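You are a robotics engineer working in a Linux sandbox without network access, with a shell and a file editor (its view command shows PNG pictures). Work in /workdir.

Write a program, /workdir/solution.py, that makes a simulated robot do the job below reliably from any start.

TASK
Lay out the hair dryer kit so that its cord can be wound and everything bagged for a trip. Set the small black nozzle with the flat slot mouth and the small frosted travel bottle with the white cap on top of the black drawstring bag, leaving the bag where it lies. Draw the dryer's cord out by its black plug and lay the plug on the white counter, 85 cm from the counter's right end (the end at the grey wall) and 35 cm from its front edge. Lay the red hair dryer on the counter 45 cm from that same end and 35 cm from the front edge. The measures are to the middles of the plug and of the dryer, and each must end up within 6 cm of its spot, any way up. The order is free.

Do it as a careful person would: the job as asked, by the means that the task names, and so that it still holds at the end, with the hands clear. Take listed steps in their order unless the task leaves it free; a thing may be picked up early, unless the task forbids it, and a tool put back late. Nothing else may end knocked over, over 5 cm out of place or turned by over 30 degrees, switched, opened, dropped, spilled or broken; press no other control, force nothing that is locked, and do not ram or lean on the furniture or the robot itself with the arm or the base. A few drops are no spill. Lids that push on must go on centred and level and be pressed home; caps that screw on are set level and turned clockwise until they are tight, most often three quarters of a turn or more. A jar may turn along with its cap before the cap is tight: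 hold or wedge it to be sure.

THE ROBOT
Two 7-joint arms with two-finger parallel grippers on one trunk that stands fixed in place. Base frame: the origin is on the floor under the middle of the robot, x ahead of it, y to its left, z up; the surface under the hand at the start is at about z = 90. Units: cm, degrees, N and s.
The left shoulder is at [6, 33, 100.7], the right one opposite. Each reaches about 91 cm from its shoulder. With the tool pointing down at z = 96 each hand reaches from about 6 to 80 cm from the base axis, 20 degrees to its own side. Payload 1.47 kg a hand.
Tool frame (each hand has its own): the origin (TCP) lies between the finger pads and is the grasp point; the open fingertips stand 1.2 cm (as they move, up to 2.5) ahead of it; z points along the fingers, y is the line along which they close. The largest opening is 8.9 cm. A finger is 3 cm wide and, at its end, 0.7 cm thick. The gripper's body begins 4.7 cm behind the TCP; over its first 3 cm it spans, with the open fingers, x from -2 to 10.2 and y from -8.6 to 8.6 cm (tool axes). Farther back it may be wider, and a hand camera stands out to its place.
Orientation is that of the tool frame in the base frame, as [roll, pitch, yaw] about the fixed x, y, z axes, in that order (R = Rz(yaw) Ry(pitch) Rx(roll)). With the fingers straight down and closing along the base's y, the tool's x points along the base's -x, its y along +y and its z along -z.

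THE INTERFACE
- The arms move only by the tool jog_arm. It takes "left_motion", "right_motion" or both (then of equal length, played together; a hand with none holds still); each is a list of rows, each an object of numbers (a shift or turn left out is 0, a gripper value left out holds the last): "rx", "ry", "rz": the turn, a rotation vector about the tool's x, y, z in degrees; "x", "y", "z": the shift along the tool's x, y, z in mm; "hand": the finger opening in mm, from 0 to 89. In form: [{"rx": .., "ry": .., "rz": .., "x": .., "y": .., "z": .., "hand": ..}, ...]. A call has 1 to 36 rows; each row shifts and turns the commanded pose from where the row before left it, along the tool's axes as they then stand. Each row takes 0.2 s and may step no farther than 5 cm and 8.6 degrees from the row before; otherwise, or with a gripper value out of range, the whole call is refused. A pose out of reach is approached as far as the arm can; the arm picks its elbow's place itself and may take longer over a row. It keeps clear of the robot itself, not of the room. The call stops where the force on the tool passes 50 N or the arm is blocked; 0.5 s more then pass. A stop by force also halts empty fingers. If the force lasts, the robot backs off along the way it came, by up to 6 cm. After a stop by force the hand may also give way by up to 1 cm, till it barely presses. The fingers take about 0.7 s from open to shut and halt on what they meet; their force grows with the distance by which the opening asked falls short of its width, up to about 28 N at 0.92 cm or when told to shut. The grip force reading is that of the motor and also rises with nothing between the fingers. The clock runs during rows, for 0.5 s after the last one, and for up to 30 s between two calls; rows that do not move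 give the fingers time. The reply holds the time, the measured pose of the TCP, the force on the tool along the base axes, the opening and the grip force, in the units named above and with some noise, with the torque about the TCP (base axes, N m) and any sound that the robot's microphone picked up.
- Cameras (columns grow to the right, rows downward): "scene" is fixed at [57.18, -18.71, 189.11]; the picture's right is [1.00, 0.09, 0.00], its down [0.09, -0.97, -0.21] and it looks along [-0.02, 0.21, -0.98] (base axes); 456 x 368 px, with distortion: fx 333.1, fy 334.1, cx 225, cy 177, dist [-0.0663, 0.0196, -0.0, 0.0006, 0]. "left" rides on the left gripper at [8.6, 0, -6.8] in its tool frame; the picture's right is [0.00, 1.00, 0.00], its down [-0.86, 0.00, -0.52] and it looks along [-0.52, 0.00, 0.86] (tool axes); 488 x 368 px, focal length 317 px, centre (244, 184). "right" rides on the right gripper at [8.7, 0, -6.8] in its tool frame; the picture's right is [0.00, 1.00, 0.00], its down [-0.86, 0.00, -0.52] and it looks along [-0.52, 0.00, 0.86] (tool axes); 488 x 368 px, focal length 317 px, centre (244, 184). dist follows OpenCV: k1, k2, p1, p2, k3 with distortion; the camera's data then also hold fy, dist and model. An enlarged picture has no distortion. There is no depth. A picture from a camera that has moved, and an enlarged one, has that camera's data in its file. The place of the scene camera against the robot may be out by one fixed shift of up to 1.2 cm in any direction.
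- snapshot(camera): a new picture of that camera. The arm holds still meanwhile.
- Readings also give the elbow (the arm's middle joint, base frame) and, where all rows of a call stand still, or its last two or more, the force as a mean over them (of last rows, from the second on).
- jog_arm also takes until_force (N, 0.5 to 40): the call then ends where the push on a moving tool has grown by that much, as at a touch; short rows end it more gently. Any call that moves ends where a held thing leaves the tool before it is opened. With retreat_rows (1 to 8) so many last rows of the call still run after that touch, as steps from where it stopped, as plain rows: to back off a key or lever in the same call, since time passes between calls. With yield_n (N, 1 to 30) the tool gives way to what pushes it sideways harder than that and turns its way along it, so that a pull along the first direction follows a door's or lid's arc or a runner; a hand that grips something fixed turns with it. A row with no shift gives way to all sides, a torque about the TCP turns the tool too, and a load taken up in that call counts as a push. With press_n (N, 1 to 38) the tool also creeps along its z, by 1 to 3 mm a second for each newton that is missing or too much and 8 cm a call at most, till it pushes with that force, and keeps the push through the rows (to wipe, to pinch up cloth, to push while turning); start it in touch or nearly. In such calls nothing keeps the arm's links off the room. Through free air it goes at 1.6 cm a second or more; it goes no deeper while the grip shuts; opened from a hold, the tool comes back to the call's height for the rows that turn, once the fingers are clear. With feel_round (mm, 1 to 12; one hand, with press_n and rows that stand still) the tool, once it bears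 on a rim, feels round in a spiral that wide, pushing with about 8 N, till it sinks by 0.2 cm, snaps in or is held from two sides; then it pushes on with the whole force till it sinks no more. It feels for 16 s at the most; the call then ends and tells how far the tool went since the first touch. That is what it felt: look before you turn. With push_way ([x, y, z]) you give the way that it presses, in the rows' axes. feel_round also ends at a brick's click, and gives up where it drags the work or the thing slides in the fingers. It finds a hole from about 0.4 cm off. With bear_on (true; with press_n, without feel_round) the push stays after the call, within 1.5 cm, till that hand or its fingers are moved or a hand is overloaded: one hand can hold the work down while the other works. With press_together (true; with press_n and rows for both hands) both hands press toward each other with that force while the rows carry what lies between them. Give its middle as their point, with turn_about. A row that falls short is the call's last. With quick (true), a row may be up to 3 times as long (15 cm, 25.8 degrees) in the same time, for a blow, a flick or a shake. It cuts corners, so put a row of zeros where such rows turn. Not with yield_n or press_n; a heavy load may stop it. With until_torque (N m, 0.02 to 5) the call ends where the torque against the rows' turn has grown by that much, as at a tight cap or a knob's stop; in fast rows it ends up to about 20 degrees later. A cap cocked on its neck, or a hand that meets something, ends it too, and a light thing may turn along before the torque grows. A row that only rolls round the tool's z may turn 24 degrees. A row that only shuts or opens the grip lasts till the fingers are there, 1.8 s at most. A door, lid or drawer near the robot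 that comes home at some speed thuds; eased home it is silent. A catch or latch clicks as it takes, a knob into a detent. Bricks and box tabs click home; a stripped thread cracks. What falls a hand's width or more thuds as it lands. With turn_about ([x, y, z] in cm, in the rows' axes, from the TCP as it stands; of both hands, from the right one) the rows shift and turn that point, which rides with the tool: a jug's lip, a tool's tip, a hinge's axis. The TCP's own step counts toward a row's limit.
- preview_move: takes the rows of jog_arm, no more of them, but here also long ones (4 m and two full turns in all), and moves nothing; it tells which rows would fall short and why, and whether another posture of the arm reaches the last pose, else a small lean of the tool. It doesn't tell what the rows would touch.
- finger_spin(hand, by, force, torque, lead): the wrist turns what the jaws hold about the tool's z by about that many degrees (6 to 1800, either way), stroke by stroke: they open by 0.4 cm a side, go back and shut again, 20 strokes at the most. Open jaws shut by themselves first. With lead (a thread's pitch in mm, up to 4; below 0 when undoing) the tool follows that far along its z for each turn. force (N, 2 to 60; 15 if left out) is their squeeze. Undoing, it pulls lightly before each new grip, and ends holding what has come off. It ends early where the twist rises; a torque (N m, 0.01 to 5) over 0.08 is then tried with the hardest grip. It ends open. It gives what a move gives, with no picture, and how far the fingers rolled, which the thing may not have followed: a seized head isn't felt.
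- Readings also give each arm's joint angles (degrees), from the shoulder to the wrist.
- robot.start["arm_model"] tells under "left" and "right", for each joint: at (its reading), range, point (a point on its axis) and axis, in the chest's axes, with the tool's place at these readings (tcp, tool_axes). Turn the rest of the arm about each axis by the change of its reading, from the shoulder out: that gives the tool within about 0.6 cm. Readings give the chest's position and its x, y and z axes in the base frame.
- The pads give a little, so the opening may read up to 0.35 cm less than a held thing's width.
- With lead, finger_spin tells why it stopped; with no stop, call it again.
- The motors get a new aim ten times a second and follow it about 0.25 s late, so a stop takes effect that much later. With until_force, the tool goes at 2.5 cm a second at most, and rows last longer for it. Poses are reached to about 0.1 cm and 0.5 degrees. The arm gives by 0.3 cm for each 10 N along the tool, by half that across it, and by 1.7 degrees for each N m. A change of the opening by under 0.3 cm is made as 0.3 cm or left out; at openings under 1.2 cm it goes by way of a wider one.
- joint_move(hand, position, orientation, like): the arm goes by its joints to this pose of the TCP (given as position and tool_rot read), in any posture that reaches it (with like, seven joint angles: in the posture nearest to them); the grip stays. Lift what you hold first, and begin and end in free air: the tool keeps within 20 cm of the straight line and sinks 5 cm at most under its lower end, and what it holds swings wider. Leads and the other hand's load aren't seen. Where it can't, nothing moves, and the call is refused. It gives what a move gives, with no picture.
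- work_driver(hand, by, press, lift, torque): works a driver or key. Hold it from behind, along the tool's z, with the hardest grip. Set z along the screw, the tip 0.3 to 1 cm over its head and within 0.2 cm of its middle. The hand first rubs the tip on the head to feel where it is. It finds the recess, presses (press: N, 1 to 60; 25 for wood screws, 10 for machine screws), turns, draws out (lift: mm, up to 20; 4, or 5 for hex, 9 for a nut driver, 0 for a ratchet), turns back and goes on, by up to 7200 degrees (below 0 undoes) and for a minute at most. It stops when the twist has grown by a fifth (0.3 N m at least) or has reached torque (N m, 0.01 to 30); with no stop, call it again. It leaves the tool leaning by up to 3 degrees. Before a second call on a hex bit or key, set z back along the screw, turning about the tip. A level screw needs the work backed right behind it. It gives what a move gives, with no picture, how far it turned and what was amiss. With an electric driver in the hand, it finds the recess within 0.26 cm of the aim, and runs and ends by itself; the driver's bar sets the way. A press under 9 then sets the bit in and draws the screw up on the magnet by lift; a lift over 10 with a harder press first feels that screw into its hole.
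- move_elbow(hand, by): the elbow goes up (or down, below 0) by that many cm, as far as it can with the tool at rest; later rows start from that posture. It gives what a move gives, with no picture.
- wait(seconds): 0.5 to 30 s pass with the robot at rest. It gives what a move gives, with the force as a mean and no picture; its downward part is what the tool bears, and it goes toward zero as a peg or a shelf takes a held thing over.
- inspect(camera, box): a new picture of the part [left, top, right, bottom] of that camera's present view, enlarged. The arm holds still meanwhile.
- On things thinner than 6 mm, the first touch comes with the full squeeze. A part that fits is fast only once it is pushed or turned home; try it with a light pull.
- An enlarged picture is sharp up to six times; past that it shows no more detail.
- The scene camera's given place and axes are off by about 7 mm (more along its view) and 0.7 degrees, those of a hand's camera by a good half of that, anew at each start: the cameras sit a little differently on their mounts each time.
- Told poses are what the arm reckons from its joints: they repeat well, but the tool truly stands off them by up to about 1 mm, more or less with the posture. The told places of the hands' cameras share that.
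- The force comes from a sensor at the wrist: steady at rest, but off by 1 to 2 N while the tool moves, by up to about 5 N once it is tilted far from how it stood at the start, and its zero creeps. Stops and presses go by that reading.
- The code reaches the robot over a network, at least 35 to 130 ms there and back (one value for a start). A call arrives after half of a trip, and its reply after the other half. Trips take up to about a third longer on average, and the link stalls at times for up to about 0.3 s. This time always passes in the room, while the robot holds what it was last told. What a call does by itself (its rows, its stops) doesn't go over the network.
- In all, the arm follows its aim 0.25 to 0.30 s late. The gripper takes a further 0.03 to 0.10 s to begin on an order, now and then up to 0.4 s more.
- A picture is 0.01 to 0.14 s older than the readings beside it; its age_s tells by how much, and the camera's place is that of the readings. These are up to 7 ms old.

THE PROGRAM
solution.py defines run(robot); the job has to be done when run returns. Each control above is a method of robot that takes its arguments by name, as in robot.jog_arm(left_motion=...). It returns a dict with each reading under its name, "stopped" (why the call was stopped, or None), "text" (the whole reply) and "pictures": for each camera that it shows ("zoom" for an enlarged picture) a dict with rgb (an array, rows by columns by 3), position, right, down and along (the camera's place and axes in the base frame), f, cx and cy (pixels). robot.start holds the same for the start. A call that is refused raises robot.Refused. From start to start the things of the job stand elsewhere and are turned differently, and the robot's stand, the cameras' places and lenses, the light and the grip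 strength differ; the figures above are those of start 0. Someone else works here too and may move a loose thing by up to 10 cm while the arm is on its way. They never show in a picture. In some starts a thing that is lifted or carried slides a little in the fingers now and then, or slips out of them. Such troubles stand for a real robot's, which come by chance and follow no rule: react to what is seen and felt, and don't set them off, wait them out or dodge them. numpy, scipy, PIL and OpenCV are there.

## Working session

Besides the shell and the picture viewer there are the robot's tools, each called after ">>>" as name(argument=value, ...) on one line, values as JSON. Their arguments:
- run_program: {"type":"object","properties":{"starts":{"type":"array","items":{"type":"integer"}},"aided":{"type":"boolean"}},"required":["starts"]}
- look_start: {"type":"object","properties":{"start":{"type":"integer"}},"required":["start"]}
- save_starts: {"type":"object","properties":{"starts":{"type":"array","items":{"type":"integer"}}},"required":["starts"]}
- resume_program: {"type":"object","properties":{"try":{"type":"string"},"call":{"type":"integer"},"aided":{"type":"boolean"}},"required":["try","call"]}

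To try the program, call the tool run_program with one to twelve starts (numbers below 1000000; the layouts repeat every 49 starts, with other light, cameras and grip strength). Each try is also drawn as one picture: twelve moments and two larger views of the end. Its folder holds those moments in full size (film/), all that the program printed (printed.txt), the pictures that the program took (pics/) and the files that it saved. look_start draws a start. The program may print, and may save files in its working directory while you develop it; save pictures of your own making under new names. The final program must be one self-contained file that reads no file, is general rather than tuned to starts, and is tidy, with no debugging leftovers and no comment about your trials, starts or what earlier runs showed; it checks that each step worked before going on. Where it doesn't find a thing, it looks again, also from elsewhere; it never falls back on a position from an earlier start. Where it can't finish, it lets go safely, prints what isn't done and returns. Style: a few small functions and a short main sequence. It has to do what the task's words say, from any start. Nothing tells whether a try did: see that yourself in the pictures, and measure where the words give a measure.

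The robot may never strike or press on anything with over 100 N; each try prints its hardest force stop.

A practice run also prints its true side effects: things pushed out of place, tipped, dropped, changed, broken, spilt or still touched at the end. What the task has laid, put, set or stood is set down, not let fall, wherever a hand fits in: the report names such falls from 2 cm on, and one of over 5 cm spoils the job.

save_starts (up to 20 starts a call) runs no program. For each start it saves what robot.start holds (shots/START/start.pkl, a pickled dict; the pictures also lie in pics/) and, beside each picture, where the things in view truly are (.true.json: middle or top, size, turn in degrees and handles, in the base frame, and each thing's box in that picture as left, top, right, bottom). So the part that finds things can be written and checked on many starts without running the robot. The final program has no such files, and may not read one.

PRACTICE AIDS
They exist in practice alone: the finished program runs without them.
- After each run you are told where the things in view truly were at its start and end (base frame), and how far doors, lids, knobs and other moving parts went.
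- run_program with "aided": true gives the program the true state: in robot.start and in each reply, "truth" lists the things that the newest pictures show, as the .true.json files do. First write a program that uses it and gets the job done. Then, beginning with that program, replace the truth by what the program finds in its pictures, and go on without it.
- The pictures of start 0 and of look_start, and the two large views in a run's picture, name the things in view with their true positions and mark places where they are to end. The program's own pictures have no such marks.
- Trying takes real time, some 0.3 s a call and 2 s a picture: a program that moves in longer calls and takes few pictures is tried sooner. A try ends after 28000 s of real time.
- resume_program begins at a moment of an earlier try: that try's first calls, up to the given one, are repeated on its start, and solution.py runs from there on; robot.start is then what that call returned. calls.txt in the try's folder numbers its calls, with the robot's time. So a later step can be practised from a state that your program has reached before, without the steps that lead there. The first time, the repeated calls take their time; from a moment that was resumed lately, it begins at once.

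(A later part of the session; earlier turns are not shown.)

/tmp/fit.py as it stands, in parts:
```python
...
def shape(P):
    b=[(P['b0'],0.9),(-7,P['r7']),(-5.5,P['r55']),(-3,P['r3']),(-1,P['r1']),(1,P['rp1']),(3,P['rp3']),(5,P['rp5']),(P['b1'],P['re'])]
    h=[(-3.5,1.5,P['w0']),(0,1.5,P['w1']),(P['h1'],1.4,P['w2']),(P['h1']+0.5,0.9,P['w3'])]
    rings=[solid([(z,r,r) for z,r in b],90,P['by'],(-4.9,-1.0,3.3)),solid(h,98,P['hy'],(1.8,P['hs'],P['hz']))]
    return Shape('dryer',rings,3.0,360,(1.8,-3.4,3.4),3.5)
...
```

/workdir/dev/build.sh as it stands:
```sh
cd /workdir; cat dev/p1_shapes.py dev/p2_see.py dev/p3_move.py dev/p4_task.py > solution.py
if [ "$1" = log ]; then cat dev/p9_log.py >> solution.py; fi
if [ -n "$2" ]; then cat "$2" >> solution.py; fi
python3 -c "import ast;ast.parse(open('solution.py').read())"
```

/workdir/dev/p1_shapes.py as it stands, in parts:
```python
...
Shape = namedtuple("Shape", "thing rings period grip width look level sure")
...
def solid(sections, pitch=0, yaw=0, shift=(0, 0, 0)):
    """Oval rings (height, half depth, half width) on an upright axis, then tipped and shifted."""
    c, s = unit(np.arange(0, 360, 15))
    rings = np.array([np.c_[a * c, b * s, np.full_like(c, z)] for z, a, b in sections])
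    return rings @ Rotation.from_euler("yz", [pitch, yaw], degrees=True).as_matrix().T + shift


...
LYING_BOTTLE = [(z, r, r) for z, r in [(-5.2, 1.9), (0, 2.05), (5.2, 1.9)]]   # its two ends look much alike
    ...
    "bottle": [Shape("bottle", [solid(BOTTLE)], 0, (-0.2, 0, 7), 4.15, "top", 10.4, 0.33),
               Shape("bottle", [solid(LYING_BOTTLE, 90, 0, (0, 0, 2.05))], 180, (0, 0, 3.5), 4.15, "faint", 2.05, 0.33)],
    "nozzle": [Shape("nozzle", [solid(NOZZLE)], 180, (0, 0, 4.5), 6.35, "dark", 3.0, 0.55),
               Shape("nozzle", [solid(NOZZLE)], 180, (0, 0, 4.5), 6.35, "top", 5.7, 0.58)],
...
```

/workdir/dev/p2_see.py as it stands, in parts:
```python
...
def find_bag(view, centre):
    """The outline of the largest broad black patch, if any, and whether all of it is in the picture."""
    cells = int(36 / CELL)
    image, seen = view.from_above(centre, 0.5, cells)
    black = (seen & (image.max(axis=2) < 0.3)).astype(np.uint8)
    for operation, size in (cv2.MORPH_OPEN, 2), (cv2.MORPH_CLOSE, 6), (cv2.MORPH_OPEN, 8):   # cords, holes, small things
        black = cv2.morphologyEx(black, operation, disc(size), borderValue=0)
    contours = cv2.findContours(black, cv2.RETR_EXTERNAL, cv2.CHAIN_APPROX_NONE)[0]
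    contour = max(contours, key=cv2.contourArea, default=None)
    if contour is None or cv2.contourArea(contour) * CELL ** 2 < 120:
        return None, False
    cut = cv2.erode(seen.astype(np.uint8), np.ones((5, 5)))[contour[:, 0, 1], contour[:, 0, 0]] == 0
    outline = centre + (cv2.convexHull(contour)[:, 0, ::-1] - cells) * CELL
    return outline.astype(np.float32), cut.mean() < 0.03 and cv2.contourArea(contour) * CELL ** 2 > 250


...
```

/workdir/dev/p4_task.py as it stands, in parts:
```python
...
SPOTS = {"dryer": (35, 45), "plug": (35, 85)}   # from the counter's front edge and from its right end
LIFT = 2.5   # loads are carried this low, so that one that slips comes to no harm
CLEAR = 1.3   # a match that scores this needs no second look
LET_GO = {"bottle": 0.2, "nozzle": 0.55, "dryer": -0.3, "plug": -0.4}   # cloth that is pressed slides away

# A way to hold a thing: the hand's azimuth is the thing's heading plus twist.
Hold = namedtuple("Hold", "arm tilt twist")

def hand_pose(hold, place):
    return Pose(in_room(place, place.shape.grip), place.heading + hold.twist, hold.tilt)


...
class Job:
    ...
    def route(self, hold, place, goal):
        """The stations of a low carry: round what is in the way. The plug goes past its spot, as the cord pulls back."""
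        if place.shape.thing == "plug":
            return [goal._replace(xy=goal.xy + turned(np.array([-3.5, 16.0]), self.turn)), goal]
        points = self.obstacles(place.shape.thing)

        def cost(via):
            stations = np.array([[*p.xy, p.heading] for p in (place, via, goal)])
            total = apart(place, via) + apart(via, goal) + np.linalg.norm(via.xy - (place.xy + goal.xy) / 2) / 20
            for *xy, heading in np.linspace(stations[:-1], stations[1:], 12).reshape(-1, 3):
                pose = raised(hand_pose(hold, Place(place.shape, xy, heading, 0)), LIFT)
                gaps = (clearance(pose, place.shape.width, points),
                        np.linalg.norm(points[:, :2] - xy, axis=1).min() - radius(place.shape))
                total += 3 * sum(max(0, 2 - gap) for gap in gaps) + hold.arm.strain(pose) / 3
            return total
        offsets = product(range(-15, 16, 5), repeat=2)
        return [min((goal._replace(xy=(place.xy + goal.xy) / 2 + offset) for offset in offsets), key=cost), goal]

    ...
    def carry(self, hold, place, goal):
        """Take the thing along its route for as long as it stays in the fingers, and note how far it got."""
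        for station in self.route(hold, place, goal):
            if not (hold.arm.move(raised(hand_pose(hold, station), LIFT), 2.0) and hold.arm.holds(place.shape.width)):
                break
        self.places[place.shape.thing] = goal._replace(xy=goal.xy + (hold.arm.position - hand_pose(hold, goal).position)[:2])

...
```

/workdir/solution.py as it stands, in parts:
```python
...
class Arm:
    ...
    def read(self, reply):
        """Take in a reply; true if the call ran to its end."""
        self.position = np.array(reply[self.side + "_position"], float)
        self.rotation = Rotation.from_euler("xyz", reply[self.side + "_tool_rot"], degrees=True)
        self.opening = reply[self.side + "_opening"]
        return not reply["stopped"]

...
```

>>> run_program(starts=[67,68,69,70,71,72,73,74], aided=true)

```text
start 67: the program ran to its end; ended at 292 s after 194 calls; force stops 0; side effects: none; picture: runs/028_start67/film.png
truly, at the start (base frame, cm): concentrator nozzle middle [57.3, 5.3, 92.8], turned -135.0 degrees; drawstring bag middle [75.2, 5.2, 91.2], its own corners [[63.8, 21.1, 90.1], [72.9, -6.4, 91.5], [75.8, -6.9, 92.0], [82.2, 20.0, 94.6]], 58% lying open; travel bottle middle [33.9, 25.6, 95.1], turned 157.0 degrees; hair dryer plug middle [27.6, 11.0, 90.9], turned 92.0 degrees; white counter top [49.0, 16.0, 90.0], turned -90.0 degrees; hair dryer middle [50.0, -18.6, 92.1], turned 130.0 degrees; lid middle [33.9, 25.6, 99.8], turned 157.0 degrees; fan wheel middle [56.4, -19.5, 93.9], turned to 0.0 degrees (shut 0.0, open 360.0); hair dryer cord middle [34.1, -6.6, 90.5]
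truly, at the end (base frame, cm): concentrator nozzle middle [70.9, 9.9, 93.0], turned -115.0 degrees; drawstring bag middle [75.2, 5.2, 91.2], its own corners [[63.8, 21.0, 90.2], [72.9, -6.4, 91.5], [75.8, -6.9, 92.0], [82.3, 20.0, 94.6]], 58% lying open; travel bottle middle [77.6, 9.7, 95.3], turned 117.0 degrees; hair dryer plug middle [49.9, 35.5, 90.9], turned 60.0 degrees; white counter top [49.0, 16.0, 90.0], turned -90.0 degrees; hair dryer middle [50.0, -5.1, 92.2], turned 118.0 degrees; hair dryer cord middle [40.6, 14.4, 90.7]
truly, parts that move: fan wheel turns from 0 (shut) to 360 (open) degrees: 0 at the start, -0.5 to 0 on the way, -0.5 at the end; hair dryer switch slides from 0 (shut) to 22 (open) mm: 0 at the start, 0 to 0 on the way, 0 at the end
The kit is laid out.

start 68: the program ran to its end; ended at 285 s after 194 calls; force stops 0; side effects: none; picture: runs/028_start68/film.png
truly, at the start (base frame, cm): concentrator nozzle middle [55.7, 2.7, 92.8], turned 113.0 degrees; drawstring bag middle [75.2, 0.2, 91.2], its own corners [[63.8, 16.1, 90.1], [72.9, -11.5, 91.5], [75.8, -12.0, 92.0], [82.2, 15.0, 94.6]], 58% lying open; travel bottle middle [70.3, 27.8, 95.1], turned -65.0 degrees; hair dryer plug middle [27.6, 6.0, 90.9], turned 92.0 degrees; white counter top [49.0, 11.0, 90.0], turned -90.0 degrees; hair dryer middle [50.0, -23.6, 92.1], turned 130.0 degrees; hair dryer cord middle [34.1, -11.6, 90.5]; hair dryer switch middle [52.0, -20.1, 94.2], slid to 0.0 (shut 0.0, open 2.2); lid middle [70.3, 27.8, 99.8], turned -65.0 degrees
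truly, at the end (base frame, cm): concentrator nozzle middle [70.7, 5.3, 93.0], turned 103.0 degrees; drawstring bag middle [75.2, 0.2, 91.2], its own corners [[63.8, 16.1, 90.2], [72.9, -11.5, 91.5], [75.8, -12.0, 92.0], [82.2, 15.0, 94.6]], 58% lying open; travel bottle middle [77.3, 4.4, 95.3], turned -65.0 degrees; hair dryer plug middle [49.6, 31.7, 90.9], turned 60.0 degrees; white counter top [49.0, 11.0, 90.0], turned -90.0 degrees; hair dryer middle [49.9, -9.5, 92.2], turned 118.0 degrees
truly, parts that move: hair dryer switch slides from 0 (shut) to 22 (open) mm: 0 at the start, 0 to 0 on the way, 0 at the end; fan wheel turns from 0 (shut) to 360 (open) degrees: 0 at the start, 0 to 1.2 on the way, 1.2 at the end
The kit is laid out.

start 69: the program ran to its end; ended at 302 s after 203 calls; force stops 0; side effects: none; picture: runs/028_start69/film.png
truly, at the start (base frame, cm): concentrator nozzle middle [59.1, 10.0, 92.8], turned -150.0 degrees; drawstring bag middle [80.2, 0.2, 91.2], its own corners [[68.8, 16.1, 90.1], [77.9, -11.5, 91.5], [80.8, -12.0, 92.0], [87.2, 15.0, 94.6]], 58% lying open; travel bottle middle [54.4, 31.7, 95.1], turned -28.0 degrees; hair dryer plug middle [32.6, 6.0, 90.9], turned 92.0 degrees; white counter top [54.0, 11.0, 90.0], turned -90.0 degrees; hair dryer middle [55.0, -23.6, 92.1], turned 130.0 degrees; lid middle [54.4, 31.7, 99.8], turned -28.0 degrees; hair dryer cord middle [39.1, -11.6, 90.5]; hair dryer switch middle [57.0, -20.1, 94.2], slid to 0.0 (shut 0.0, open 2.2)
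truly, at the end (base frame, cm): concentrator nozzle middle [75.8, 6.4, 93.0], turned -117.0 degrees; drawstring bag middle [80.2, 0.2, 91.2], its own corners [[68.8, 16.1, 90.2], [77.9, -11.5, 91.5], [80.8, -12.0, 92.0], [87.4, 15.0, 94.6]], 58% lying open; travel bottle middle [82.6, 4.7, 95.3], turned -28.0 degrees; hair dryer plug middle [54.9, 30.6, 90.9], turned 60.0 degrees; white counter top [54.0, 11.0, 90.0], turned -90.0 degrees; hair dryer middle [54.6, -10.0, 92.2], turned 119.0 degrees
truly, parts that move: hair dryer switch slides from 0 (shut) to 22 (open) mm: 0 at the start, 0 to 0 on the way, 0 at the end; fan wheel turns from 0 (shut) to 360 (open) degrees: 0 at the start, 0 to 0 on the way, 0 at the end
The kit is laid out.

start 70: the program ran to its end; ended at 308 s after 201 calls; force stops 0; side effects: none; picture: runs/028_start70/film.png
truly, at the start (base frame, cm): concentrator nozzle middle [47.7, 30.4, 92.8], turned -2.0 degrees; drawstring bag middle [75.2, 5.2, 91.2], its own corners [[63.8, 21.1, 90.1], [72.9, -6.4, 91.5], [75.8, -6.9, 92.0], [82.2, 20.0, 94.6]], 58% lying open; travel bottle middle [37.3, 40.5, 95.1], turned 13.0 degrees; hair dryer plug middle [27.6, 11.0, 90.9], turned 92.0 degrees; white counter top [49.0, 16.0, 90.0], turned -90.0 degrees; hair dryer middle [50.0, -18.6, 92.1], turned 130.0 degrees; hair dryer cord middle [34.1, -6.6, 90.5]; lid middle [37.3, 40.5, 99.8], turned 14.0 degrees; hair dryer switch middle [52.0, -15.1, 94.2], slid to 0.0 (shut 0.0, open 2.2)
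truly, at the end (base frame, cm): concentrator nozzle middle [71.2, 9.7, 93.0], turned -70.0 degrees; drawstring bag middle [75.2, 5.2, 91.2], its own corners [[63.8, 21.1, 90.2], [72.9, -6.4, 91.5], [75.8, -6.9, 92.0], [82.3, 20.0, 94.6]], 58% lying open; travel bottle middle [77.5, 9.7, 95.3], turned 13.0 degrees; hair dryer plug middle [49.7, 36.1, 90.9], turned 62.0 degrees; white counter top [49.0, 16.0, 90.0], turned -90.0 degrees; hair dryer middle [49.7, -4.4, 92.2], turned 117.0 degrees; hair dryer cord middle [40.8, 15.2, 90.7]
truly, parts that move: hair dryer switch slides from 0 (shut) to 22 (open) mm: 0 at the start, 0 to 0 on the way, 0 at the end; fan wheel turns from 0 (shut) to 360 (open) degrees: 0 at the start, 0 to 0.5 on the way, 0.5 at the end
The kit is laid out.

start 71: the program ran to its end; ended at 281 s after 190 calls; force stops 0; side effects: none; picture: runs/028_start71/film.png
truly, at the start (base frame, cm): concentrator nozzle middle [58.1, 4.8, 92.8], turned 140.0 degrees; drawstring bag middle [75.2, -4.8, 91.2], its own corners [[63.8, 11.1, 90.1], [72.9, -16.5, 91.5], [75.8, -17.0, 92.0], [82.2, 10.0, 94.6]], 58% lying open; travel bottle middle [55.3, 28.6, 95.1], turned 73.0 degrees; hair dryer plug middle [27.6, 1.0, 90.9], turned 92.0 degrees; white counter top [49.0, 6.0, 90.0], turned -90.0 degrees; hair dryer middle [50.0, -28.6, 92.1], turned 130.0 degrees; hair dryer cord middle [34.1, -16.6, 90.5]; hair dryer switch middle [52.0, -25.1, 94.2], slid to 0.0 (shut 0.0, open 2.2); lid middle [55.3, 28.6, 99.8], turned 73.0 degrees
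truly, at the end (base frame, cm): concentrator nozzle middle [70.1, -0.5, 93.0], turned 101.0 degrees; drawstring bag middle [75.2, -4.8, 91.2], its own corners [[63.8, 11.1, 90.2], [72.9, -16.5, 91.5], [75.8, -17.0, 92.0], [82.3, 10.0, 94.6]], 58% lying open; travel bottle middle [77.0, -0.5, 95.3], turned 72.0 degrees; hair dryer plug middle [50.0, 25.7, 90.9], turned 61.0 degrees; white counter top [49.0, 6.0, 90.0], turned -90.0 degrees; hair dryer middle [49.6, -14.9, 92.2], turned 117.0 degrees
truly, parts that move: hair dryer switch slides from 0 (shut) to 22 (open) mm: 0 at the start, 0 to 0 on the way, 0 at the end; fan wheel turns from 0 (shut) to 360 (open) degrees: 0 at the start, 0 to 0.1 on the way, 0.1 at the end
The kit is laid out.

start 72: the program ran to its end; ended at 276 s after 186 calls; force stops 0; side effects: none; picture: runs/028_start72/film.png
truly, at the start (base frame, cm): concentrator nozzle middle [52.9, 1.4, 92.8], turned 92.0 degrees; drawstring bag middle [75.2, 5.2, 91.2], its own corners [[63.8, 21.1, 90.1], [72.9, -6.5, 91.5], [75.8, -7.0, 92.0], [82.2, 20.0, 94.6]], 58% lying open; travel bottle middle [46.7, 18.0, 95.1], turned -12.0 degrees; hair dryer plug middle [27.6, 11.0, 90.9], turned 92.0 degrees; white counter top [49.0, 16.0, 90.0], turned -90.0 degrees; hair dryer middle [50.0, -18.6, 92.1], turned 130.0 degrees; lid middle [46.7, 18.0, 99.8], turned -12.0 degrees; hair dryer switch middle [52.0, -15.1, 94.2], slid to 0.0 (shut 0.0, open 2.2); hair dryer cord middle [34.1, -6.6, 90.5]
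truly, at the end (base frame, cm): concentrator nozzle middle [71.1, 9.5, 93.0], turned 112.0 degrees; drawstring bag middle [75.2, 5.2, 91.2], its own corners [[63.8, 21.0, 90.2], [72.9, -6.5, 91.5], [75.8, -7.0, 92.0], [82.4, 20.0, 94.6]], 58% lying open; travel bottle middle [77.6, 9.5, 95.3], turned -12.0 degrees; hair dryer plug middle [49.8, 35.8, 90.9], turned 61.0 degrees; white counter top [49.0, 16.0, 90.0], turned -90.0 degrees; hair dryer middle [49.6, -4.9, 92.2], turned 118.0 degrees; hair dryer cord middle [40.5, 14.5, 90.7]
truly, parts that move: hair dryer switch slides from 0 (shut) to 22 (open) mm: 0 at the start, 0 to 0 on the way, 0 at the end; fan wheel turns from 0 (shut) to 360 (open) degrees: 0 at the start, 0 to 1.4 on the way, 1.4 at the end
The kit is laid out.

start 73: the program ran to its end; ended at 278 s after 196 calls; force stops 0; side effects: none; picture: runs/028_start73/film.png
truly, at the start (base frame, cm): concentrator nozzle middle [57.8, 0.3, 92.8], turned 27.0 degrees; drawstring bag middle [75.2, -4.8, 91.2], its own corners [[63.8, 11.1, 90.1], [72.9, -16.4, 91.5], [75.8, -16.9, 92.0], [82.2, 10.0, 94.6]], 58% lying open; travel bottle middle [52.7, 11.1, 95.1], turned 41.0 degrees; hair dryer plug middle [27.6, 1.0, 90.9], turned 92.0 degrees; white counter top [49.0, 6.0, 90.0], turned -90.0 degrees; hair dryer middle [50.0, -28.6, 92.1], turned 130.0 degrees; lid middle [52.7, 11.1, 99.8], turned 41.0 degrees; hair dryer cord middle [34.1, -16.6, 90.5]; hair dryer switch middle [52.0, -25.1, 94.2], slid to 0.0 (shut 0.0, open 2.2)
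truly, at the end (base frame, cm): concentrator nozzle middle [70.5, 1.2, 93.0], turned 58.0 degrees; drawstring bag middle [75.2, -4.8, 91.2], its own corners [[63.8, 11.1, 90.2], [72.9, -16.4, 91.5], [75.8, -16.9, 92.0], [82.2, 10.0, 94.6]], 58% lying open; travel bottle middle [77.1, -0.5, 95.3], turned 42.0 degrees; hair dryer plug middle [50.6, 25.5, 90.9], turned 59.0 degrees; white counter top [49.0, 6.0, 90.0], turned -90.0 degrees; hair dryer middle [50.6, -15.1, 92.2], turned 117.0 degrees
truly, parts that move: hair dryer switch slides from 0 (shut) to 22 (open) mm: 0 at the start, 0 to 0 on the way, 0 at the end; fan wheel turns from 0 (shut) to 360 (open) degrees: 0 at the start, 0 to 0 on the way, 0 at the end
The kit is laid out.

start 74: the program ran to its end; ended at 294 s after 195 calls; force stops 0; side effects: none; picture: runs/028_start74/film.png
truly, at the start (base frame, cm): concentrator nozzle middle [64.3, 3.6, 92.8], turned 32.0 degrees; drawstring bag middle [80.2, 0.2, 91.2], its own corners [[68.8, 16.1, 90.1], [77.9, -11.5, 91.5], [80.8, -12.0, 92.0], [87.2, 15.0, 94.6]], 58% lying open; travel bottle middle [34.4, 15.7, 95.1], turned 75.0 degrees; hair dryer plug middle [32.6, 6.0, 90.9], turned 92.0 degrees; white counter top [54.0, 11.0, 90.0], turned -90.0 degrees; hair dryer middle [55.0, -23.6, 92.1], turned 130.0 degrees; lid middle [34.4, 15.7, 99.8], turned 75.0 degrees; hair dryer cord middle [39.1, -11.6, 90.5]; hair dryer switch middle [57.0, -20.1, 94.2], slid to 0.0 (shut 0.0, open 2.2)
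truly, at the end (base frame, cm): concentrator nozzle middle [75.5, 5.3, 93.0], turned 58.0 degrees; drawstring bag middle [80.2, 0.2, 91.2], its own corners [[68.8, 16.1, 90.2], [77.9, -11.5, 91.5], [80.8, -12.0, 92.0], [87.2, 15.0, 94.5]], 58% lying open; travel bottle middle [82.4, 4.1, 95.3], turned 45.0 degrees; hair dryer plug middle [54.8, 31.0, 90.9], turned 61.0 degrees; white counter top [54.0, 11.0, 90.0], turned -90.0 degrees; hair dryer middle [54.9, -9.6, 92.2], turned 118.0 degrees
truly, parts that move: hair dryer switch slides from 0 (shut) to 22 (open) mm: 0 at the start, 0 to 0 on the way, 0 at the end; fan wheel turns from 0 (shut) to 360 (open) degrees: 0 at the start, -0.2 to 0 on the way, -0.2 at the end
The kit is laid out.
```

```bash
cd /workdir && export OMP_NUM_THREADS=1 && python3 dev/brief.py 028 | cut -c1-200 | head -80; awk '{ if (length($0) > 120) print FILENAME": "FNR": "length($0) }' dev/p1_shapes.py dev/p2_see.py dev/p3_move.py dev/p4_task.py; python3 -m pyflakes --version
```

```text
===== 028_start67 194 291.7 s joint_move counter [15.2, -50.2] 0.0 | p4.17 c4.17 b[77.6,9.7,97.6]117/0 rel97.2 b[77.6,9.7,95.4]117/1 | p6.33 c6.33 n[71.0,9.9,95.4]-115/1 rel95.1 n[70.9,9.9,93.0]-115/2
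 cpu 51 lowest {'dryer': 1.47, 'nozzle': 1.06, 'bottle': 1.31, 'plug': 1.16}
===== 028_start68 194 285.1 s joint_move counter [15.3, -54.5] 0.5 | p4.05 c4.05 b[77.2,4.3,97.6]-65/0 rel97.2 b[77.2,4.4,95.3]-65/1 | p6.33 c6.33 n[70.7,5.2,95.1]103/1 rel95.1 n[70.7,5.3,93.0]103/2 |
 cpu 51 lowest {'dryer': 1.48, 'nozzle': 1.16, 'bottle': 1.54, 'plug': 1.16}
===== 028_start69 203 301.8 s joint_move counter [19.6, -54.8] 0.0 | p4.16 c4.16 b[82.6,4.8,97.8]-28/0 rel97.2 b[82.6,4.8,95.3]-28/1 | p6.32 c6.32 n[75.9,6.4,95.2]-117/1 rel95.1 n[75.8,6.4,93.0]-117/2
 cpu 59 lowest {'dryer': 1.51, 'nozzle': 1.2, 'bottle': 1.73, 'plug': 1.18}
===== 028_start70 201 307.5 s joint_move counter [14.7, -49.8] 0.0 | p4.07 c4.07 b[77.5,9.6,97.6]13/0 rel97.2 b[77.5,9.7,95.3]13/0 | p6.34 c6.34 n[71.4,9.7,95.2]-69/1 rel94.9 n[71.2,9.7,93.0]-70/3 | p
 cpu 60 lowest {'dryer': 1.44, 'nozzle': 1.26, 'bottle': 1.99, 'plug': 1.17}
===== 028_start71 190 280.5 s joint_move counter [14.6, -60.0] 0.0 | p4.17 c4.17 b[77.1,-0.6,97.6]72/1 rel97.2 b[77.1,-0.6,95.3]72/1 | p6.32 c6.32 n[70.3,-0.5,95.3]101/1 rel95.0 n[70.1,-0.5,93.0]101/3
 cpu 57 lowest {'dryer': 1.45, 'nozzle': 1.3, 'bottle': 2.19, 'plug': 1.19}
===== 028_start72 186 275.8 s joint_move counter [14.7, -50.0] 0.0 | p4.08 c4.08 b[77.6,9.6,97.6]-12/0 rel97.2 b[77.6,9.5,95.3]-12/0 | p6.33 c6.33 n[71.1,9.5,95.3]113/1 rel95.1 n[71.1,9.5,93.0]112/2 |
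 cpu 49 lowest {'dryer': 1.51, 'nozzle': 1.31, 'bottle': 1.88, 'plug': 1.19}
===== 028_start73 196 277.6 s joint_move counter [15.4, -60.1] 0.0 | p4.16 c4.16 b[77.1,-0.5,97.7]42/0 rel97.1 b[77.1,-0.5,95.3]42/0 | p6.31 c6.31 n[70.5,1.2,95.3]58/0 rel95.0 n[70.5,1.2,93.0]58/1 | p
 cpu 54 lowest {'dryer': 1.55, 'nozzle': 1.17, 'bottle': 1.52, 'plug': 1.15}
===== 028_start74 195 294.0 s joint_move counter [20.0, -54.6] 0.0
  see @26 h43 r24 bottle OK 0 [38.4, 14.6] -3 score 0.96 err 4.1 dh 0 next 0.86 | p4.16 c4.16 b[82.5,4.2,97.7]45/0 rel97.2 b[82.4,4.1,95.3]45/0 | p6.32 c6.32 n[75.4,5.2,95.2]59/1 rel95.0 n[75.5,5.3,93
 cpu 54 lowest {'dryer': 1.53, 'nozzle': 1.24, 'bottle': 1.54, 'plug': 1.19}
dev/p1_shapes.py: 67: 121
dev/p2_see.py: 181: 121
dev/p4_task.py: 174: 121
dev/p4_task.py: 226: 125
python3.13: No module named pyflakes
```

View /workdir/runs/028_start69/film.png

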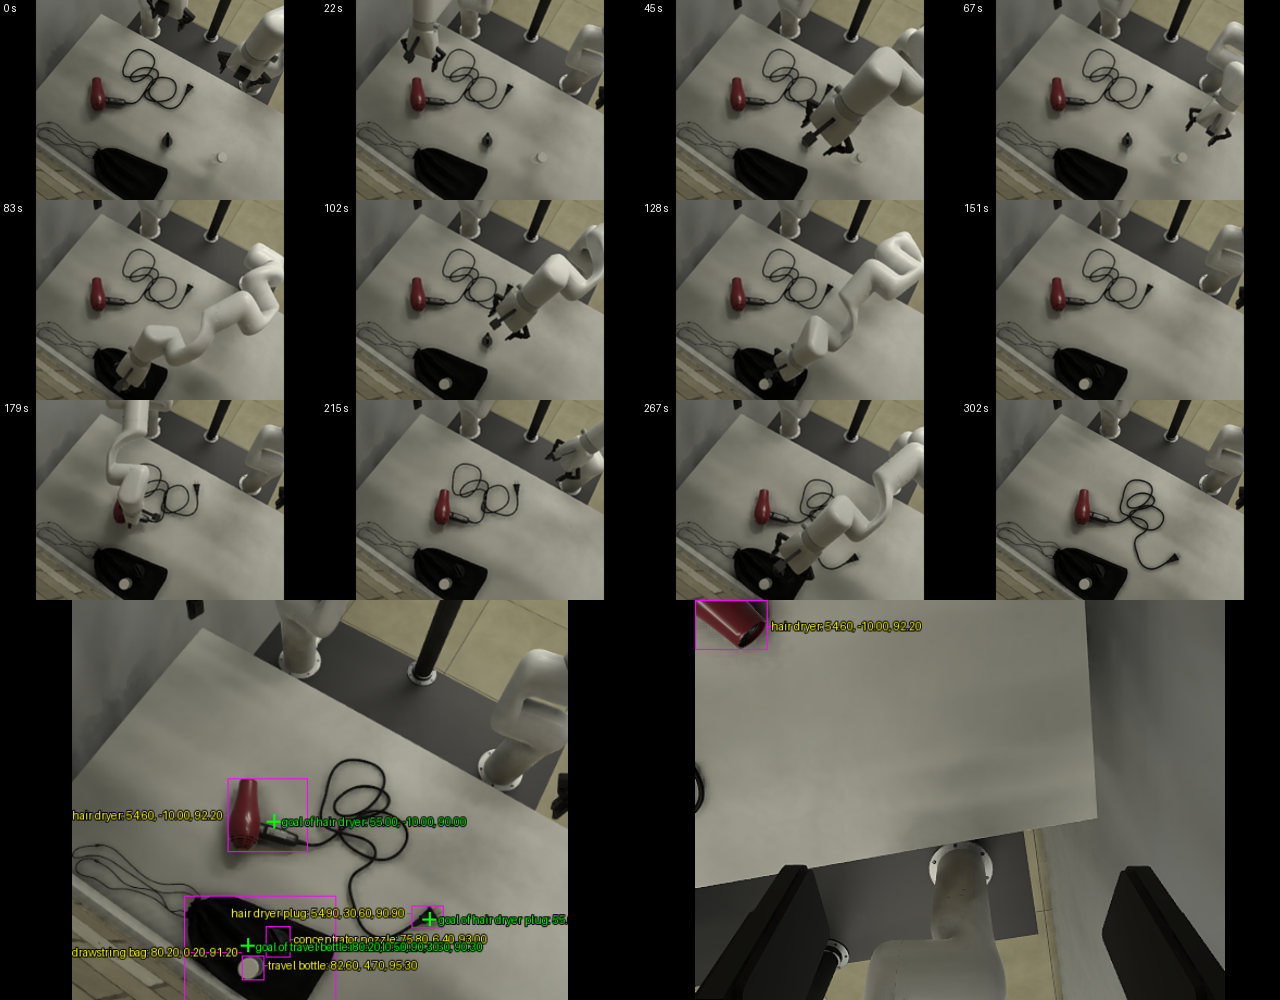

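```bash
cd /workdir && python3 - <<'EOF'
import re
def sub(path, old, new):
    s = open(path).read()
    assert s.count(old) == 1, (path, old, s.count(old))
    open(path, 'w').write(s.replace(old, new))

sub('dev/p1_shapes.py',
'''               Shape("bottle", [solid(LYING_BOTTLE, 90, 0, (0, 0, 2.05))], 180, (0, 0, 3.5), 4.15, "faint", 2.05, 0.33)],''',
'''               Shape("bottle", [solid(LYING_BOTTLE, 90, 0, (0, 0, 2.05))], 180, (0, 0, 3.5), 4.15,
                     "faint", 2.05, 0.33)],''')
sub('dev/p2_see.py',
'''    for operation, size in (cv2.MORPH_OPEN, 2), (cv2.MORPH_CLOSE, 6), (cv2.MORPH_OPEN, 8):   # cords, holes, small things
''',
'''    # Take away the cords, fill the holes, take away the small things.
    for operation, size in (cv2.MORPH_OPEN, 2), (cv2.MORPH_CLOSE, 6), (cv2.MORPH_OPEN, 8):
''')
sub('dev/p4_task.py',
'''        """The stations of a low carry: round what is in the way. The plug goes past its spot, as the cord pulls back."""''',
'''        """The stations of a low carry, round what is in the way. The plug overshoots, as the cord pulls back."""''')
sub('dev/p4_task.py',
'''        self.places[place.shape.thing] = goal._replace(xy=goal.xy + (hold.arm.position - hand_pose(hold, goal).position)[:2])''',
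'''        short = hand_pose(hold, goal).position - hold.arm.position
        self.places[place.shape.thing] = goal._replace(xy=goal.xy - short[:2])''')
sub('dev/p4_task.py',
'''LIFT = 2.5   # loads are carried this low, so that one that slips comes to no harm
CLEAR = 1.3   # a match that scores this needs no second look
LET_GO = {"bottle": 0.2, "nozzle": 0.55, "dryer": -0.3, "plug": -0.4}   # cloth that is pressed slides away
''',
'''CLEAR = 1.3   # a match that scores this needs no second look
LIFT = 2.5    # loads are carried this low, so that one that slips comes to no harm
# How far above its pick-up height each thing is lowered at most; the bag is spared a push, which would slide it.
LET_GO = {"bottle": 0.2, "nozzle": 0.55, "dryer": -0.3, "plug": -0.4}
''')
sub('dev/p4_task.py',
'''# How far above its pick-up height each thing is lowered at most; the bag is spared a push, which would slide it.''',
'''# The lowest that each thing is set down, from its pick-up height. The bag must not be pressed, or it slides.''')
EOF
sh dev/build.sh no; awk '{ if (length($0) > 120) print FILENAME": "FNR": "length($0) }' solution.py; wc -l solution.py
python3 - <<'EOF'
import ast,re,collections
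src=open('/workdir/solution.py').read()
t=ast.parse(src)
names=[n.name for n in ast.walk(t) if isinstance(n,(ast.FunctionDef,ast.ClassDef))]
names+=[x.id for n in t.body if isinstance(n,ast.Assign) for x in n.targets if isinstance(x,ast.Name)]
names+=[a.asname or a.name for n in t.body if isinstance(n,(ast.Import,ast.ImportFrom)) for a in n.names]
print('used once:',[n for n in names if len(re.findall(r'\b'+n+r'\b',src))<2])
print([l for l in src.split('\n') if re.search(r'truth|open\(|pickle|json|start \d|trial|debug',l)])
EOF
md5sum solution.py
```

```text
705 solution.py
used once: ['run']
[]
0b57e658b6b0fb2ad32ea516e192fe5b  solution.py
```

>>> run_program(starts=[41,200,313,427,555,618,777,842,999,1234,4321,70001], aided=false)

```text
start 41: the simulator could not run this start; take another

start 200: the program ran to its end; ended at 299 s after 191 calls; force stops 0; side effects: none; picture: runs/029_start200/film.png
truly, at the start (base frame, cm): concentrator nozzle middle [43.6, 17.6, 92.8], turned 58.0 degrees; drawstring bag middle [80.2, 0.2, 91.2], its own corners [[68.8, 16.1, 90.1], [77.9, -11.5, 91.5], [80.8, -12.0, 92.0], [87.2, 15.0, 94.6]], 58% lying open; travel bottle middle [65.1, 22.9, 95.1], turned 44.0 degrees; hair dryer plug middle [32.6, 6.0, 90.9], turned 92.0 degrees; white counter top [54.0, 11.0, 90.0], turned -90.0 degrees; hair dryer middle [55.0, -23.6, 92.1], turned 130.0 degrees; hair dryer cord middle [39.1, -11.6, 90.5]; hair dryer switch middle [57.0, -20.1, 94.2], slid to 0.0 (shut 0.0, open 2.2); fan wheel middle [61.4, -24.5, 93.9], turned to 0.0 degrees (shut 0.0, open 360.0); lid middle [65.1, 22.9, 99.8], turned 44.0 degrees
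truly, at the end (base frame, cm): concentrator nozzle middle [75.9, 6.1, 93.0], turned 60.0 degrees; drawstring bag middle [80.2, 0.2, 91.2], its own corners [[68.8, 16.1, 90.2], [77.9, -11.5, 91.5], [80.8, -12.0, 92.0], [87.3, 15.0, 94.5]], 58% lying open; travel bottle middle [82.5, 4.2, 95.3], turned 44.0 degrees; hair dryer plug middle [55.4, 30.9, 90.9], turned 61.0 degrees; white counter top [54.0, 11.0, 90.0], turned -90.0 degrees; hair dryer middle [55.2, -10.1, 92.1], turned 118.0 degrees
truly, parts that move: hair dryer switch slides from 0 (shut) to 22 (open) mm: 0 at the start, 0 to 0 on the way, 0 at the end; fan wheel turns from 0 (shut) to 360 (open) degrees: 0 at the start, 0 to 0.8 on the way, 0.8 at the end
The kit is laid out.

start 313: the program ran to its end; ended at 299 s after 183 calls; force stops 0; side effects: none; picture: runs/029_start313/film.png
truly, at the start (base frame, cm): concentrator nozzle middle [55.7, 2.7, 92.8], turned 113.0 degrees; drawstring bag middle [75.2, 0.2, 91.2], its own corners [[63.8, 16.1, 90.1], [72.9, -11.5, 91.5], [75.8, -12.0, 92.0], [82.2, 15.0, 94.6]], 58% lying open; travel bottle middle [70.3, 27.8, 95.1], turned -65.0 degrees; hair dryer plug middle [27.6, 6.0, 90.9], turned 92.0 degrees; white counter top [49.0, 11.0, 90.0], turned -90.0 degrees; hair dryer middle [50.0, -23.6, 92.1], turned 130.0 degrees; hair dryer cord middle [34.1, -11.6, 90.5]; hair dryer switch middle [52.0, -20.1, 94.2], slid to 0.0 (shut 0.0, open 2.2); lid middle [70.3, 27.8, 99.8], turned -65.0 degrees
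truly, at the end (base frame, cm): concentrator nozzle middle [70.7, 4.5, 93.0], turned 112.0 degrees; drawstring bag middle [75.2, 0.2, 91.2], its own corners [[63.8, 16.0, 90.2], [72.9, -11.5, 91.5], [75.8, -12.0, 92.0], [82.3, 15.0, 94.6]], 58% lying open; travel bottle middle [77.4, 4.8, 95.3], turned -65.0 degrees; hair dryer plug middle [50.2, 30.6, 90.9], turned 60.0 degrees; white counter top [49.0, 11.0, 90.0], turned -90.0 degrees; hair dryer middle [50.1, -10.3, 92.2], turned 119.0 degrees
truly, parts that move: hair dryer switch slides from 0 (shut) to 22 (open) mm: 0 at the start, 0 to 0 on the way, 0 at the end; fan wheel turns from 0 (shut) to 360 (open) degrees: 0 at the start, 0 to 0.1 on the way, 0.1 at the end
The kit is laid out.

start 427: the program ran to its end; ended at 311 s after 189 calls; force stops 0; side effects: none; picture: runs/029_start427/film.png
truly, at the start (base frame, cm): concentrator nozzle middle [64.6, -11.6, 92.8], turned -8.0 degrees; drawstring bag middle [80.2, -4.8, 91.2], its own corners [[68.8, 11.1, 90.1], [77.9, -16.5, 91.5], [80.8, -17.0, 92.0], [87.2, 10.0, 94.6]], 58% lying open; travel bottle middle [69.2, 18.4, 95.1], turned -164.0 degrees; hair dryer plug middle [32.6, 1.0, 90.9], turned 92.0 degrees; white counter top [54.0, 6.0, 90.0], turned -90.0 degrees; hair dryer middle [55.0, -28.6, 92.1], turned 130.0 degrees; hair dryer cord middle [39.1, -16.6, 90.5]; hair dryer switch middle [57.0, -25.1, 94.2], slid to 0.0 (shut 0.0, open 2.2); lid middle [69.2, 18.4, 99.8], turned -164.0 degrees
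truly, at the end (base frame, cm): concentrator nozzle middle [75.8, 2.0, 93.0], turned -86.0 degrees; drawstring bag middle [80.2, -4.8, 91.2], its own corners [[68.8, 11.1, 90.2], [77.9, -16.5, 91.5], [80.8, -17.0, 92.0], [87.3, 10.0, 94.6]], 58% lying open; travel bottle middle [82.5, -0.4, 95.3], turned -172.0 degrees; hair dryer plug middle [55.1, 25.9, 90.9], turned 60.0 degrees; white counter top [54.0, 6.0, 90.0], turned -90.0 degrees; hair dryer middle [55.2, -14.8, 92.1], turned 118.0 degrees
truly, parts that move: hair dryer switch slides from 0 (shut) to 22 (open) mm: 0 at the start, 0 to 0 on the way, 0 at the end; fan wheel turns from 0 (shut) to 360 (open) degrees: 0 at the start, 0 to 0.4 on the way, 0.4 at the end
The kit is laid out.

start 555: the program ran to its end; ended at 294 s after 183 calls; force stops 0; side effects: none; picture: runs/029_start555/film.png
truly, at the start (base frame, cm): concentrator nozzle middle [61.6, 25.6, 92.8], turned -178.0 degrees; drawstring bag middle [75.2, 5.2, 91.2], its own corners [[63.8, 21.1, 90.1], [72.9, -6.5, 91.5], [75.8, -7.0, 92.0], [82.2, 20.0, 94.6]], 58% lying open; travel bottle middle [46.2, 36.4, 95.1], turned 175.0 degrees; hair dryer plug middle [27.6, 11.0, 90.9], turned 92.0 degrees; white counter top [49.0, 16.0, 90.0], turned -90.0 degrees; hair dryer middle [50.0, -18.6, 92.1], turned 130.0 degrees; lid middle [46.2, 36.4, 99.8], turned 175.0 degrees; hair dryer cord middle [34.1, -6.6, 90.5]; hair dryer switch middle [52.0, -15.1, 94.2], slid to 0.0 (shut 0.0, open 2.2)
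truly, at the end (base frame, cm): concentrator nozzle middle [71.3, 10.3, 93.1], turned -105.0 degrees; drawstring bag middle [75.2, 5.2, 91.2], its own corners [[63.8, 21.1, 90.2], [72.9, -6.5, 91.5], [75.8, -7.0, 92.0], [82.4, 20.0, 94.6]], 58% lying open; travel bottle middle [77.6, 9.5, 95.3], turned 176.0 degrees; hair dryer plug middle [49.7, 36.0, 90.9], turned 62.0 degrees; white counter top [49.0, 16.0, 90.0], turned -90.0 degrees; hair dryer middle [50.0, -4.8, 92.2], turned 117.0 degrees; hair dryer cord middle [40.8, 14.3, 90.7]
truly, parts that move: hair dryer switch slides from 0 (shut) to 22 (open) mm: 0 at the start, 0 to 0 on the way, 0 at the end; fan wheel turns from 0 (shut) to 360 (open) degrees: 0 at the start, -0.9 to 0 on the way, -0.9 at the end
The kit is laid out.

start 618: the program ran to its end; ended at 304 s after 191 calls; force stops 0; side effects: none; picture: runs/029_start618/film.png
truly, at the start (base frame, cm): concentrator nozzle middle [58.3, 16.1, 92.8], turned 43.0 degrees; drawstring bag middle [75.2, 0.2, 91.2], its own corners [[63.8, 16.1, 90.1], [72.9, -11.5, 91.5], [75.8, -12.0, 92.0], [82.2, 15.0, 94.6]], 58% lying open; travel bottle middle [42.4, 28.6, 95.1], turned 163.0 degrees; hair dryer plug middle [27.6, 6.0, 90.9], turned 92.0 degrees; white counter top [49.0, 11.0, 90.0], turned -90.0 degrees; hair dryer middle [50.0, -23.6, 92.1], turned 130.0 degrees; lid middle [42.4, 28.6, 99.8], turned 163.0 degrees; hair dryer cord middle [34.1, -11.6, 90.5]; hair dryer switch middle [52.0, -20.1, 94.2], slid to 0.0 (shut 0.0, open 2.2)
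truly, at the end (base frame, cm): concentrator nozzle middle [71.2, 4.7, 93.1], turned 73.0 degrees; drawstring bag middle [75.2, 0.2, 91.2], its own corners [[63.8, 16.1, 90.2], [72.9, -11.5, 91.5], [75.8, -12.0, 92.0], [82.3, 15.0, 94.5]], 58% lying open; travel bottle middle [77.6, 4.4, 95.3], turned 160.0 degrees; hair dryer plug middle [50.4, 31.2, 90.9], turned 59.0 degrees; white counter top [49.0, 11.0, 90.0], turned -90.0 degrees; hair dryer middle [50.3, -9.5, 92.2], turned 116.0 degrees
truly, parts that move: hair dryer switch slides from 0 (shut) to 22 (open) mm: 0 at the start, 0 to 0 on the way, 0 at the end; fan wheel turns from 0 (shut) to 360 (open) degrees: 0 at the start, 0 to 0.4 on the way, 0.4 at the end
The kit is laid out.

start 777: the program ran to its end; ended at 286 s after 185 calls; force stops 0; side effects: none; picture: runs/029_start777/film.png
truly, at the start (base frame, cm): concentrator nozzle middle [57.2, 1.7, 92.8], turned -145.0 degrees; drawstring bag middle [75.2, -4.8, 91.2], its own corners [[63.8, 11.1, 90.1], [72.9, -16.5, 91.5], [75.8, -17.0, 92.0], [82.2, 10.0, 94.6]], 58% lying open; travel bottle middle [26.5, 10.6, 95.1], turned -10.0 degrees; hair dryer plug middle [27.6, 1.0, 90.9], turned 92.0 degrees; white counter top [49.0, 6.0, 90.0], turned -90.0 degrees; hair dryer middle [50.0, -28.6, 92.1], turned 130.0 degrees; lid middle [26.5, 10.6, 99.8], turned -10.0 degrees; hair dryer cord middle [34.1, -16.6, 90.5]; hair dryer switch middle [52.0, -25.1, 94.2], slid to 0.0 (shut 0.0, open 2.2)
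truly, at the end (base frame, cm): concentrator nozzle middle [70.9, 1.7, 93.0], turned -122.0 degrees; drawstring bag middle [75.2, -4.8, 91.2], its own corners [[63.8, 11.1, 90.2], [72.9, -16.5, 91.5], [75.8, -17.0, 92.0], [82.3, 10.0, 94.6]], 58% lying open; travel bottle middle [77.5, 0.1, 95.3], turned -34.0 degrees; hair dryer plug middle [50.0, 24.8, 90.9], turned 59.0 degrees; white counter top [49.0, 6.0, 90.0], turned -90.0 degrees; hair dryer middle [50.1, -15.5, 92.2], turned 118.0 degrees
truly, parts that move: hair dryer switch slides from 0 (shut) to 22 (open) mm: 0 at the start, 0 to 0 on the way, 0 at the end; fan wheel turns from 0 (shut) to 360 (open) degrees: 0 at the start, 0 to 0.1 on the way, 0.1 at the end
The kit is laid out.

start 842: the program ran to its end; ended at 290 s after 192 calls; force stops 0; side effects: none; picture: runs/029_start842/film.png
truly, at the start (base frame, cm): concentrator nozzle middle [57.9, -8.3, 92.8], turned -48.0 degrees; drawstring bag middle [75.2, -4.8, 91.2], its own corners [[63.8, 11.1, 90.1], [72.9, -16.5, 91.5], [75.8, -17.0, 92.0], [82.2, 10.0, 94.6]], 58% lying open; travel bottle middle [58.2, 6.1, 95.1], turned -127.0 degrees; hair dryer plug middle [27.6, 1.0, 90.9], turned 92.0 degrees; white counter top [49.0, 6.0, 90.0], turned -90.0 degrees; hair dryer middle [50.0, -28.6, 92.1], turned 130.0 degrees; hair dryer cord middle [34.1, -16.6, 90.5]; hair dryer switch middle [52.0, -25.1, 94.2], slid to 0.0 (shut 0.0, open 2.2); lid middle [58.2, 6.1, 99.8], turned -127.0 degrees; fan wheel middle [56.4, -29.5, 93.9], turned to 0.0 degrees (shut 0.0, open 360.0)
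truly, at the end (base frame, cm): concentrator nozzle middle [70.6, 1.8, 93.0], turned -88.0 degrees; drawstring bag middle [75.2, -4.8, 91.2], its own corners [[63.8, 11.1, 90.2], [72.9, -16.5, 91.5], [75.8, -17.0, 92.0], [82.2, 10.0, 94.6]], 58% lying open; travel bottle middle [77.2, -0.3, 95.3], turned -125.0 degrees; hair dryer plug middle [50.5, 25.7, 90.9], turned 60.0 degrees; white counter top [49.0, 6.0, 90.0], turned -90.0 degrees; hair dryer middle [50.3, -15.2, 92.2], turned 118.0 degrees
truly, parts that move: hair dryer switch slides from 0 (shut) to 22 (open) mm: 0 at the start, 0 to 0 on the way, 0 at the end; fan wheel turns from 0 (shut) to 360 (open) degrees: 0 at the start, -0.3 to 0 on the way, -0.3 at the end
The kit is laid out.

start 999: the program ran to its end; ended at 320 s after 195 calls; force stops 0; side effects: none; picture: runs/029_start999/film.png
truly, at the start (base frame, cm): concentrator nozzle middle [55.7, 2.7, 92.8], turned 113.0 degrees; drawstring bag middle [75.2, 0.2, 91.2], its own corners [[63.8, 16.1, 90.1], [72.9, -11.5, 91.5], [75.8, -12.0, 92.0], [82.2, 15.0, 94.6]], 58% lying open; travel bottle middle [70.3, 27.8, 95.1], turned -65.0 degrees; hair dryer plug middle [27.6, 6.0, 90.9], turned 92.0 degrees; white counter top [49.0, 11.0, 90.0], turned -90.0 degrees; hair dryer middle [50.0, -23.6, 92.1], turned 130.0 degrees; hair dryer cord middle [34.1, -11.6, 90.5]; hair dryer switch middle [52.0, -20.1, 94.2], slid to 0.0 (shut 0.0, open 2.2); lid middle [70.3, 27.8, 99.8], turned -65.0 degrees
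truly, at the end (base frame, cm): concentrator nozzle middle [70.5, 5.1, 93.0], turned 109.0 degrees; drawstring bag middle [75.2, 0.2, 91.2], its own corners [[63.8, 16.1, 90.2], [72.9, -11.5, 91.5], [75.8, -12.0, 92.0], [82.2, 15.0, 94.6]], 58% lying open; travel bottle middle [77.4, 5.2, 95.3], turned -65.0 degrees; hair dryer plug middle [50.0, 30.8, 90.9], turned 61.0 degrees; white counter top [49.0, 11.0, 90.0], turned -90.0 degrees; hair dryer middle [50.1, -9.8, 92.2], turned 117.0 degrees
truly, parts that move: hair dryer switch slides from 0 (shut) to 22 (open) mm: 0 at the start, 0 to 0 on the way, 0 at the end; fan wheel turns from 0 (shut) to 360 (open) degrees: 0 at the start, -0.4 to 0 on the way, -0.4 at the end
The kit is laid out.

start 1234: the program ran to its end; ended at 322 s after 199 calls; force stops 0; side effects: none; picture: runs/029_start1234/film.png
truly, at the start (base frame, cm): concentrator nozzle middle [57.9, -8.3, 92.8], turned -48.0 degrees; drawstring bag middle [75.2, -4.8, 91.2], its own corners [[63.8, 11.1, 90.1], [72.9, -16.5, 91.5], [75.8, -17.0, 92.0], [82.2, 10.0, 94.6]], 58% lying open; travel bottle middle [58.2, 6.1, 95.1], turned -127.0 degrees; hair dryer plug middle [27.6, 1.0, 90.9], turned 92.0 degrees; white counter top [49.0, 6.0, 90.0], turned -90.0 degrees; hair dryer middle [50.0, -28.6, 92.1], turned 130.0 degrees; lid middle [58.2, 6.1, 99.8], turned -127.0 degrees; hair dryer cord middle [34.1, -16.6, 90.5]; hair dryer switch middle [52.0, -25.1, 94.2], slid to 0.0 (shut 0.0, open 2.2)
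truly, at the end (base frame, cm): concentrator nozzle middle [70.9, -0.6, 93.0], turned -71.0 degrees; drawstring bag middle [75.2, -4.8, 91.2], its own corners [[63.8, 11.0, 90.2], [72.9, -16.5, 91.5], [75.8, -17.0, 92.0], [82.4, 10.0, 94.5]], 58% lying open; travel bottle middle [77.5, -0.5, 95.3], turned -126.0 degrees; hair dryer plug middle [50.1, 25.8, 90.9], turned 62.0 degrees; white counter top [49.0, 6.0, 90.0], turned -90.0 degrees; hair dryer middle [50.1, -15.0, 92.1], turned 118.0 degrees
truly, parts that move: hair dryer switch slides from 0 (shut) to 22 (open) mm: 0 at the start, 0 to 0 on the way, 0 at the end; fan wheel turns from 0 (shut) to 360 (open) degrees: 0 at the start, -0.4 to 0 on the way, -0.4 at the end
The kit is laid out.

start 4321: the program ran to its end; ended at 312 s after 195 calls; force stops 0; side effects: none; picture: runs/029_start4321/film.png
truly, at the start (base frame, cm): concentrator nozzle middle [57.9, -8.3, 92.8], turned -48.0 degrees; drawstring bag middle [75.2, -4.8, 91.2], its own corners [[63.8, 11.1, 90.1], [72.9, -16.5, 91.5], [75.8, -17.0, 92.0], [82.2, 10.0, 94.6]], 58% lying open; travel bottle middle [58.2, 6.1, 95.1], turned -127.0 degrees; hair dryer plug middle [27.6, 1.0, 90.9], turned 92.0 degrees; white counter top [49.0, 6.0, 90.0], turned -90.0 degrees; hair dryer middle [50.0, -28.6, 92.1], turned 130.0 degrees; hair dryer cord middle [34.1, -16.6, 90.5]; hair dryer switch middle [52.0, -25.1, 94.2], slid to 0.0 (shut 0.0, open 2.2); lid middle [58.2, 6.1, 99.8], turned -127.0 degrees
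truly, at the end (base frame, cm): concentrator nozzle middle [70.8, 0.4, 93.0], turned -78.0 degrees; drawstring bag middle [75.2, -4.8, 91.2], its own corners [[63.8, 11.1, 90.2], [72.9, -16.5, 91.5], [75.8, -17.0, 92.0], [82.2, 10.0, 94.5]], 58% lying open; travel bottle middle [77.4, -0.6, 95.3], turned -126.0 degrees; hair dryer plug middle [50.2, 25.7, 90.9], turned 60.0 degrees; white counter top [49.0, 6.0, 90.0], turned -90.0 degrees; hair dryer middle [50.1, -14.8, 92.1], turned 117.0 degrees
truly, parts that move: hair dryer switch slides from 0 (shut) to 22 (open) mm: 0 at the start, 0 to 0 on the way, 0 at the end; fan wheel turns from 0 (shut) to 360 (open) degrees: 0 at the start, -0.1 to 0 on the way, -0.1 at the end
The kit is laid out.

start 70001: the program ran to its end; ended at 301 s after 197 calls; force stops 0; side effects: none; picture: runs/029_start70001/film.png
truly, at the start (base frame, cm): concentrator nozzle middle [61.8, -0.1, 92.8], turned -82.0 degrees; drawstring bag middle [80.2, -4.8, 91.2], its own corners [[68.8, 11.1, 90.1], [77.9, -16.5, 91.5], [80.8, -17.0, 92.0], [87.2, 10.0, 94.6]], 58% lying open; travel bottle middle [37.2, 17.2, 95.1], turned -49.0 degrees; hair dryer plug middle [32.6, 1.0, 90.9], turned 92.0 degrees; white counter top [54.0, 6.0, 90.0], turned -90.0 degrees; hair dryer middle [55.0, -28.6, 92.1], turned 130.0 degrees; lid middle [37.2, 17.2, 99.8], turned -49.0 degrees; hair dryer cord middle [39.1, -16.6, 90.5]; hair dryer switch middle [57.0, -25.1, 94.2], slid to 0.0 (shut 0.0, open 2.2)
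truly, at the end (base frame, cm): concentrator nozzle middle [75.1, 3.1, 93.0], turned -96.0 degrees; drawstring bag middle [80.2, -4.8, 91.2], its own corners [[68.7, 11.1, 90.1], [77.9, -16.5, 91.5], [80.8, -17.0, 92.0], [87.2, 10.0, 94.6]], 58% lying open; travel bottle middle [81.4, -0.4, 95.3], turned -76.0 degrees; hair dryer plug middle [54.7, 25.6, 90.9], turned 60.0 degrees; white counter top [54.0, 6.0, 90.0], turned -90.0 degrees; hair dryer middle [55.0, -14.7, 92.2], turned 119.0 degrees
truly, parts that move: hair dryer switch slides from 0 (shut) to 22 (open) mm: 0 at the start, 0 to 0 on the way, 0 at the end; fan wheel turns from 0 (shut) to 360 (open) degrees: 0 at the start, 0 to 0 on the way, 0 at the end
The kit is laid out.
```

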